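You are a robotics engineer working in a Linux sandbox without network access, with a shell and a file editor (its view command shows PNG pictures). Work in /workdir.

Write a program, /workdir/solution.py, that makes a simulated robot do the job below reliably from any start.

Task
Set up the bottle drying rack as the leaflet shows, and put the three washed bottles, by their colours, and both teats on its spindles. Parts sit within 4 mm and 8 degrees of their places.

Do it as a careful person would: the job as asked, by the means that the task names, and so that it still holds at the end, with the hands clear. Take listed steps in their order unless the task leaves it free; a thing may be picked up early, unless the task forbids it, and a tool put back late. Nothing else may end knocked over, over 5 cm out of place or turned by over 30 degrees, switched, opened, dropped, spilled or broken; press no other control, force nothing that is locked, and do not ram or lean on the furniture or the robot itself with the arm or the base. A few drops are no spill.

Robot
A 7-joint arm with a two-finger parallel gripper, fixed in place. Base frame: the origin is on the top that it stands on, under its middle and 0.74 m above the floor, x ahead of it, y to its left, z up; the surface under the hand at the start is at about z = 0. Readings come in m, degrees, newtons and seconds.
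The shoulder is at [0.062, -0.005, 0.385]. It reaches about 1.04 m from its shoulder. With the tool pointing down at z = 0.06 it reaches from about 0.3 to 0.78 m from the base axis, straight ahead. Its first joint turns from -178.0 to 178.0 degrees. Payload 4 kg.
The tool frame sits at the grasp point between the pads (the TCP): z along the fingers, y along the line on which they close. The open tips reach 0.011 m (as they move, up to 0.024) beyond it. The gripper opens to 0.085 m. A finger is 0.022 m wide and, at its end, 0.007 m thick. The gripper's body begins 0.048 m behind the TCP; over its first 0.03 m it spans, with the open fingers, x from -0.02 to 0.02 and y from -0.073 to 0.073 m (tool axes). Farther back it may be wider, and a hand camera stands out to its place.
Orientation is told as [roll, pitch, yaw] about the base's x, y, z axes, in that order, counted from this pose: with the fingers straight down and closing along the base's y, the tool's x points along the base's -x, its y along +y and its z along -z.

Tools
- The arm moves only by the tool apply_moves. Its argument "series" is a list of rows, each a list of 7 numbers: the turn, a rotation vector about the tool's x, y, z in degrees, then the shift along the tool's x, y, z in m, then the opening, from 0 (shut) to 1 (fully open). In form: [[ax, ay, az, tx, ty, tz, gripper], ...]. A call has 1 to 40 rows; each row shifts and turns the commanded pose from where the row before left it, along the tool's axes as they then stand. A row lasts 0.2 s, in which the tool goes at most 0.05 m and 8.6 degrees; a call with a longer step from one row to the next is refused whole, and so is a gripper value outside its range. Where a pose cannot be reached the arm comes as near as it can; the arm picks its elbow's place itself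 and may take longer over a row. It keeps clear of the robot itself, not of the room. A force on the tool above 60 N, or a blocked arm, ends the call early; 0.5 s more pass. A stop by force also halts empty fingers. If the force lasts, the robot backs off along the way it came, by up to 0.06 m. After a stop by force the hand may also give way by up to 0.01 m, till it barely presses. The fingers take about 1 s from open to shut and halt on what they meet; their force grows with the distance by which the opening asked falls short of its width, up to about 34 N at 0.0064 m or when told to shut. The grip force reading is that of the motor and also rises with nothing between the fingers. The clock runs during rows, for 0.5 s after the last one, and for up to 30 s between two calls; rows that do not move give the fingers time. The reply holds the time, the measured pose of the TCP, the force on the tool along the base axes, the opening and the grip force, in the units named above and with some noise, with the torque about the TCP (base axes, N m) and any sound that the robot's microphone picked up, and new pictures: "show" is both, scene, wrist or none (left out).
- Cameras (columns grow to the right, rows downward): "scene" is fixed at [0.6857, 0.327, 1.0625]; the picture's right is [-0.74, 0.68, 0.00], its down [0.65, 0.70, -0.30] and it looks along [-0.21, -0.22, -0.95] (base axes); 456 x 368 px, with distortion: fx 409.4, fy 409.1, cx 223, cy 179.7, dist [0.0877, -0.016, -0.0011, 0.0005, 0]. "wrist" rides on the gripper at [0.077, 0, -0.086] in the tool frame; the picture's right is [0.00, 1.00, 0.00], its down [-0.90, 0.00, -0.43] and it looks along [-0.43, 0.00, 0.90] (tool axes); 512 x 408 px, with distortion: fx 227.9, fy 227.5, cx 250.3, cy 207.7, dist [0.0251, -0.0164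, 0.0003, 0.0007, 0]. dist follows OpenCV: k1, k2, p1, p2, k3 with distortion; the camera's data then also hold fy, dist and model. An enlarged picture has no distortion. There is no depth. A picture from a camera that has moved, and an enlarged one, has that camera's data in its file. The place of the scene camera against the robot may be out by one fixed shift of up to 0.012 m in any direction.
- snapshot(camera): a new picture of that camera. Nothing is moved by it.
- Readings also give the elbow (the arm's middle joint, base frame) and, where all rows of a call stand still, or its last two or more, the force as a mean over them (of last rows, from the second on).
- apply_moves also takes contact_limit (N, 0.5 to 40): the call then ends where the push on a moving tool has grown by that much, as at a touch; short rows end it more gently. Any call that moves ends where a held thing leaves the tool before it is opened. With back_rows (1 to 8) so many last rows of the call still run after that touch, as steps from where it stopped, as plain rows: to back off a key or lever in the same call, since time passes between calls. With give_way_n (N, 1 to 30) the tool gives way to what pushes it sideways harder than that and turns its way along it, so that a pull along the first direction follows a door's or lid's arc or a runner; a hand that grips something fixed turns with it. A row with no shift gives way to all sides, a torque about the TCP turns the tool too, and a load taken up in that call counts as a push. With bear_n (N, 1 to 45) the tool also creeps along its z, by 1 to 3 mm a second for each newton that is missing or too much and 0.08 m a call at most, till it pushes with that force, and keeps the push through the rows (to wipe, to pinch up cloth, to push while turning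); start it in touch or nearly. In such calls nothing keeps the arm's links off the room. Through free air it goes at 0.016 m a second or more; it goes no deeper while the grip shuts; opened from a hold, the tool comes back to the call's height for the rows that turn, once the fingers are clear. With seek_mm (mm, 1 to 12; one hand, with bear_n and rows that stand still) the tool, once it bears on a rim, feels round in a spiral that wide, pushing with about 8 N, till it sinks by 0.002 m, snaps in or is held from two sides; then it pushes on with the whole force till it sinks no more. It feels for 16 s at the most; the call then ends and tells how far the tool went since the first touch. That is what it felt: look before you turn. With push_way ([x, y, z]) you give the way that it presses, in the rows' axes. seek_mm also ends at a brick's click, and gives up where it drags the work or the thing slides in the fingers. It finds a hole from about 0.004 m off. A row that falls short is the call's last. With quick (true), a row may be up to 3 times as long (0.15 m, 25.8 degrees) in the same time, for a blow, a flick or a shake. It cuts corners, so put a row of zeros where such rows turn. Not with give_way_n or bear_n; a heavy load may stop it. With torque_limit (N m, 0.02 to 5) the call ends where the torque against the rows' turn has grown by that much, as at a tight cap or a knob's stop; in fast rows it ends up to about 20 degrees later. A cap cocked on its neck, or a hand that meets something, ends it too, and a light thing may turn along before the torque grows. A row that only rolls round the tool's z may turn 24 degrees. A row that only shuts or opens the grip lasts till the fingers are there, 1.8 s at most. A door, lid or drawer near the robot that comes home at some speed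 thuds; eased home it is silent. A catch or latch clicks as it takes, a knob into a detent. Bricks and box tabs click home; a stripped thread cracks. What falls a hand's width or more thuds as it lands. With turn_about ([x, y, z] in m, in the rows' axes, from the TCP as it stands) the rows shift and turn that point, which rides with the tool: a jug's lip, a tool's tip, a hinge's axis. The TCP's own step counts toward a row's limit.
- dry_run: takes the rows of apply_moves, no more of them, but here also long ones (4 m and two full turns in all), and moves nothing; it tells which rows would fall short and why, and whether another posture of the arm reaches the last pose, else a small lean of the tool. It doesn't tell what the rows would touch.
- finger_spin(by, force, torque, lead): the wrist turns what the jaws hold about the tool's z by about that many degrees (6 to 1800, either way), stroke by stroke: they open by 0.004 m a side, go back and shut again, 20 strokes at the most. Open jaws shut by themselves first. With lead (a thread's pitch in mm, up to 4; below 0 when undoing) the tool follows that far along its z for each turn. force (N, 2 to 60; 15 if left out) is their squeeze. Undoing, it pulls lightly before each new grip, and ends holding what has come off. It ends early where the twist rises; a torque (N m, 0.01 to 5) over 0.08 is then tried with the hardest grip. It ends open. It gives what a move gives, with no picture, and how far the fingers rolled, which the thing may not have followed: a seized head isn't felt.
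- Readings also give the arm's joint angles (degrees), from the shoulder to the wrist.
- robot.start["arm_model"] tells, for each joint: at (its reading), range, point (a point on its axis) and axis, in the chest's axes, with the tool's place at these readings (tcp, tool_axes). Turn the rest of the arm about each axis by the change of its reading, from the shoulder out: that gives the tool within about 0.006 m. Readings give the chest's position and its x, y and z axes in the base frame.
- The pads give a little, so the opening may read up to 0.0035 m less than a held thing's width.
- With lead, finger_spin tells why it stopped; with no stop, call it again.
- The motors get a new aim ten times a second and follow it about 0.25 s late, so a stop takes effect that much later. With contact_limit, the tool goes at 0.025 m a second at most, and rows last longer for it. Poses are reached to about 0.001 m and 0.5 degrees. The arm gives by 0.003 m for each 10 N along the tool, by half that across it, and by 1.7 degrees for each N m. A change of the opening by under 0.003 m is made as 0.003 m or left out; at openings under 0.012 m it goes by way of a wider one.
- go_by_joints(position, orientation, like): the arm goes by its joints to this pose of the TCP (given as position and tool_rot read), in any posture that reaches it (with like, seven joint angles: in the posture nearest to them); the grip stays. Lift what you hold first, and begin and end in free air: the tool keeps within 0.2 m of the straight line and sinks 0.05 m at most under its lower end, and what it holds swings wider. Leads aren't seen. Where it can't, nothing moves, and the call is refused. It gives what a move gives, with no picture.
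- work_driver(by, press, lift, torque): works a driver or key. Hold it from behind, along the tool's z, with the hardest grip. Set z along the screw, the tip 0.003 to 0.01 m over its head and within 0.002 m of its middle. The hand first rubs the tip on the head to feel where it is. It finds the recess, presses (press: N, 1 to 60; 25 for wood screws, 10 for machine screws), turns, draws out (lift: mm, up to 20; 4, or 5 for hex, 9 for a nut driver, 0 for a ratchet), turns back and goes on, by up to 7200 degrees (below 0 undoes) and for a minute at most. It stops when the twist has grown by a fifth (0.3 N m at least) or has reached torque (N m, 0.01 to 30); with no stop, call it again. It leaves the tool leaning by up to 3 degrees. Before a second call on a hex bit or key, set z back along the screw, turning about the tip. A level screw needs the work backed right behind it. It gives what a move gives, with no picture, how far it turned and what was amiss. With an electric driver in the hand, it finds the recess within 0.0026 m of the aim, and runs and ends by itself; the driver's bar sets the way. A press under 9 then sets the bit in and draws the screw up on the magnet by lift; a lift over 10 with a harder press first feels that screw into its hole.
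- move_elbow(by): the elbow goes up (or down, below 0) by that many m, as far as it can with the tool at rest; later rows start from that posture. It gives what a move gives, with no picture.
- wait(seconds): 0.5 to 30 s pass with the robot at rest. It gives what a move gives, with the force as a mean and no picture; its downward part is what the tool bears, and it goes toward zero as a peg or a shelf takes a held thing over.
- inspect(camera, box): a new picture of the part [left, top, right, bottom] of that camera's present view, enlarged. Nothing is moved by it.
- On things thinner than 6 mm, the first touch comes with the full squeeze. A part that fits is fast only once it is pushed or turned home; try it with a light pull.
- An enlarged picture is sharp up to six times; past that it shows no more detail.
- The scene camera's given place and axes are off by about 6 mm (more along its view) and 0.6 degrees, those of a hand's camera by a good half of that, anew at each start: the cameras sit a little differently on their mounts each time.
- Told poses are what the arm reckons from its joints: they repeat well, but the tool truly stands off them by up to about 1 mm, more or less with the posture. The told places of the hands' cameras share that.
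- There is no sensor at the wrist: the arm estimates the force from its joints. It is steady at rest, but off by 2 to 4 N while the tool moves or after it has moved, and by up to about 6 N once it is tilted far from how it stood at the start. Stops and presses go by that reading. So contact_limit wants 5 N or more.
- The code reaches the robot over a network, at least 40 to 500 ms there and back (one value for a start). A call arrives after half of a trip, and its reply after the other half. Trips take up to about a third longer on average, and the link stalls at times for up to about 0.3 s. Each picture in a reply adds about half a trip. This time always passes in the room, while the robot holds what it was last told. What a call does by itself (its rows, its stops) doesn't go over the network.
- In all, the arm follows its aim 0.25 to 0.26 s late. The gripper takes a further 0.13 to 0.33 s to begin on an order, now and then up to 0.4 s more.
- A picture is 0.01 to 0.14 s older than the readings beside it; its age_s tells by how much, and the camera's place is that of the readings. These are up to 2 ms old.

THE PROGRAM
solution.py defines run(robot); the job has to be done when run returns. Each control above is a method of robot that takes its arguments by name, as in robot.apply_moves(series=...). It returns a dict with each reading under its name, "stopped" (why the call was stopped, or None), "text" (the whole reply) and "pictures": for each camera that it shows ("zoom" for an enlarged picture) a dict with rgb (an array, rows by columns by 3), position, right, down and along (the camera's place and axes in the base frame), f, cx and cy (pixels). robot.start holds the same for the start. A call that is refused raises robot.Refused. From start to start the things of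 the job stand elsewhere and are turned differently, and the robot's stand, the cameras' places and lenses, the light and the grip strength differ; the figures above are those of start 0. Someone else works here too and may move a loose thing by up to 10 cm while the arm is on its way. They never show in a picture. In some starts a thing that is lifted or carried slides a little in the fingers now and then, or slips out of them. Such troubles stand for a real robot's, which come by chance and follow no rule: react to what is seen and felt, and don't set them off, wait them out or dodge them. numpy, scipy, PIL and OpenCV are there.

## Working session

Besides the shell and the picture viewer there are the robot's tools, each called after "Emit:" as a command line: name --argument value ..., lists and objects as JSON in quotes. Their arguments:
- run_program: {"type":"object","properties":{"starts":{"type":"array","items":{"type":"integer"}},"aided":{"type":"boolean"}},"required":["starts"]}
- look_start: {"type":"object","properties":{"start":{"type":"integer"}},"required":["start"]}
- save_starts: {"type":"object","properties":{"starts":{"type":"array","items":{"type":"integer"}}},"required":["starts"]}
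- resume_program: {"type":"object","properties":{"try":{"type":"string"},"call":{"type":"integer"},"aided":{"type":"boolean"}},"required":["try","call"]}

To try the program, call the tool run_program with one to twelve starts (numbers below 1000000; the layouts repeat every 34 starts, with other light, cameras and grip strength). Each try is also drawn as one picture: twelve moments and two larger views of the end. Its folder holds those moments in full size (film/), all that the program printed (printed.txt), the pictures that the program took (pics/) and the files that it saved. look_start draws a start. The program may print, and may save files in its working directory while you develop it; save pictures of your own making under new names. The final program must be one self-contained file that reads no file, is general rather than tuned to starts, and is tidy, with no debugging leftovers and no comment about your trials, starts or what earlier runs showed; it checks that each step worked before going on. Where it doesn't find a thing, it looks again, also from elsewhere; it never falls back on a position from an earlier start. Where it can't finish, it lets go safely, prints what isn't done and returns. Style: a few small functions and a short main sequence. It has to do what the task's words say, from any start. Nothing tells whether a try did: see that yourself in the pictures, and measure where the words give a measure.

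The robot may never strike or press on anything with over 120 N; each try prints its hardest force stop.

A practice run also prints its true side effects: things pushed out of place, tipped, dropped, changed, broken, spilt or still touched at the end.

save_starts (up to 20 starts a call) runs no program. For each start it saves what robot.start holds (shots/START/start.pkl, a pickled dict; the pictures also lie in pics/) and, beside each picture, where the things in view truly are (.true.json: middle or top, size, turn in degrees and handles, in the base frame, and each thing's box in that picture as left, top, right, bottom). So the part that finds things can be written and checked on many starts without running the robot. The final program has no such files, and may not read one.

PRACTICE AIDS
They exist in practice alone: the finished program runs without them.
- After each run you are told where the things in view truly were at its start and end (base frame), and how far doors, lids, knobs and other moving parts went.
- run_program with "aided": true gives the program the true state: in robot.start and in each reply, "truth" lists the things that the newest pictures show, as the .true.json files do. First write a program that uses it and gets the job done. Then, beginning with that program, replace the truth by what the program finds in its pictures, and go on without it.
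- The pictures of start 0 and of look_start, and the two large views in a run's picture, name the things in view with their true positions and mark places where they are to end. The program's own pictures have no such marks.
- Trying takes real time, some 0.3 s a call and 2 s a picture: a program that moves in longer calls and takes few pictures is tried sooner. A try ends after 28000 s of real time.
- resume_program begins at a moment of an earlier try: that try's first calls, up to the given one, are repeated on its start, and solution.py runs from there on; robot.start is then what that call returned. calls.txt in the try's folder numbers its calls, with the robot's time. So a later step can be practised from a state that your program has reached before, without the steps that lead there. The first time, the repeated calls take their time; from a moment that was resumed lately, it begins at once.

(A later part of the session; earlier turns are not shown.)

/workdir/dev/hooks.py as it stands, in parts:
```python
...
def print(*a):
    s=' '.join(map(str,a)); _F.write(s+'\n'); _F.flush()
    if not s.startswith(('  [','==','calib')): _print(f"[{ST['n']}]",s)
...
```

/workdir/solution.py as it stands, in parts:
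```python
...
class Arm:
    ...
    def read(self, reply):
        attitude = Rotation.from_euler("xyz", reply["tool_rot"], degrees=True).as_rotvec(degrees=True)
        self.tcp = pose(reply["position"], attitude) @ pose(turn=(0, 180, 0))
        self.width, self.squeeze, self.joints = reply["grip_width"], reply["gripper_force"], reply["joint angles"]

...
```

View /workdir/v/s.png

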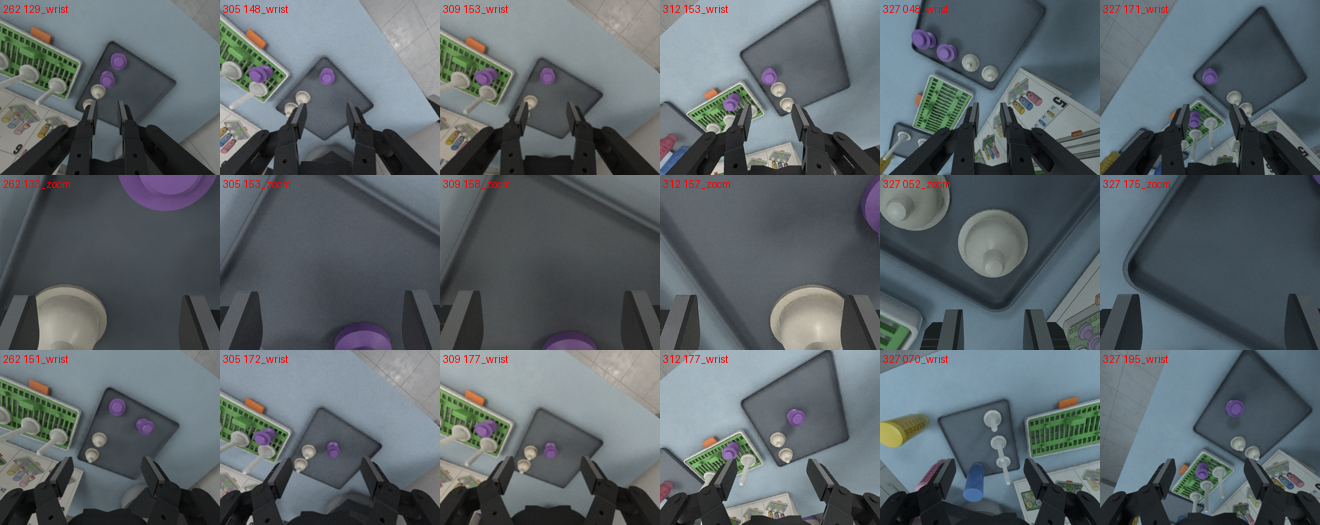

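```bash
cd /workdir && md5sum solution.py && wc -l solution.py && python3 -c "import ast;ast.parse(open('solution.py').read());print('parses')" && grep -nE "truth|open\(|imwrite|pickle|np\.load|np\.save" solution.py; echo "grep done"
```

```text
238e9ecb96c8bf59ea0ce7f615c70010  solution.py
1163 solution.py
parses
grep done
```

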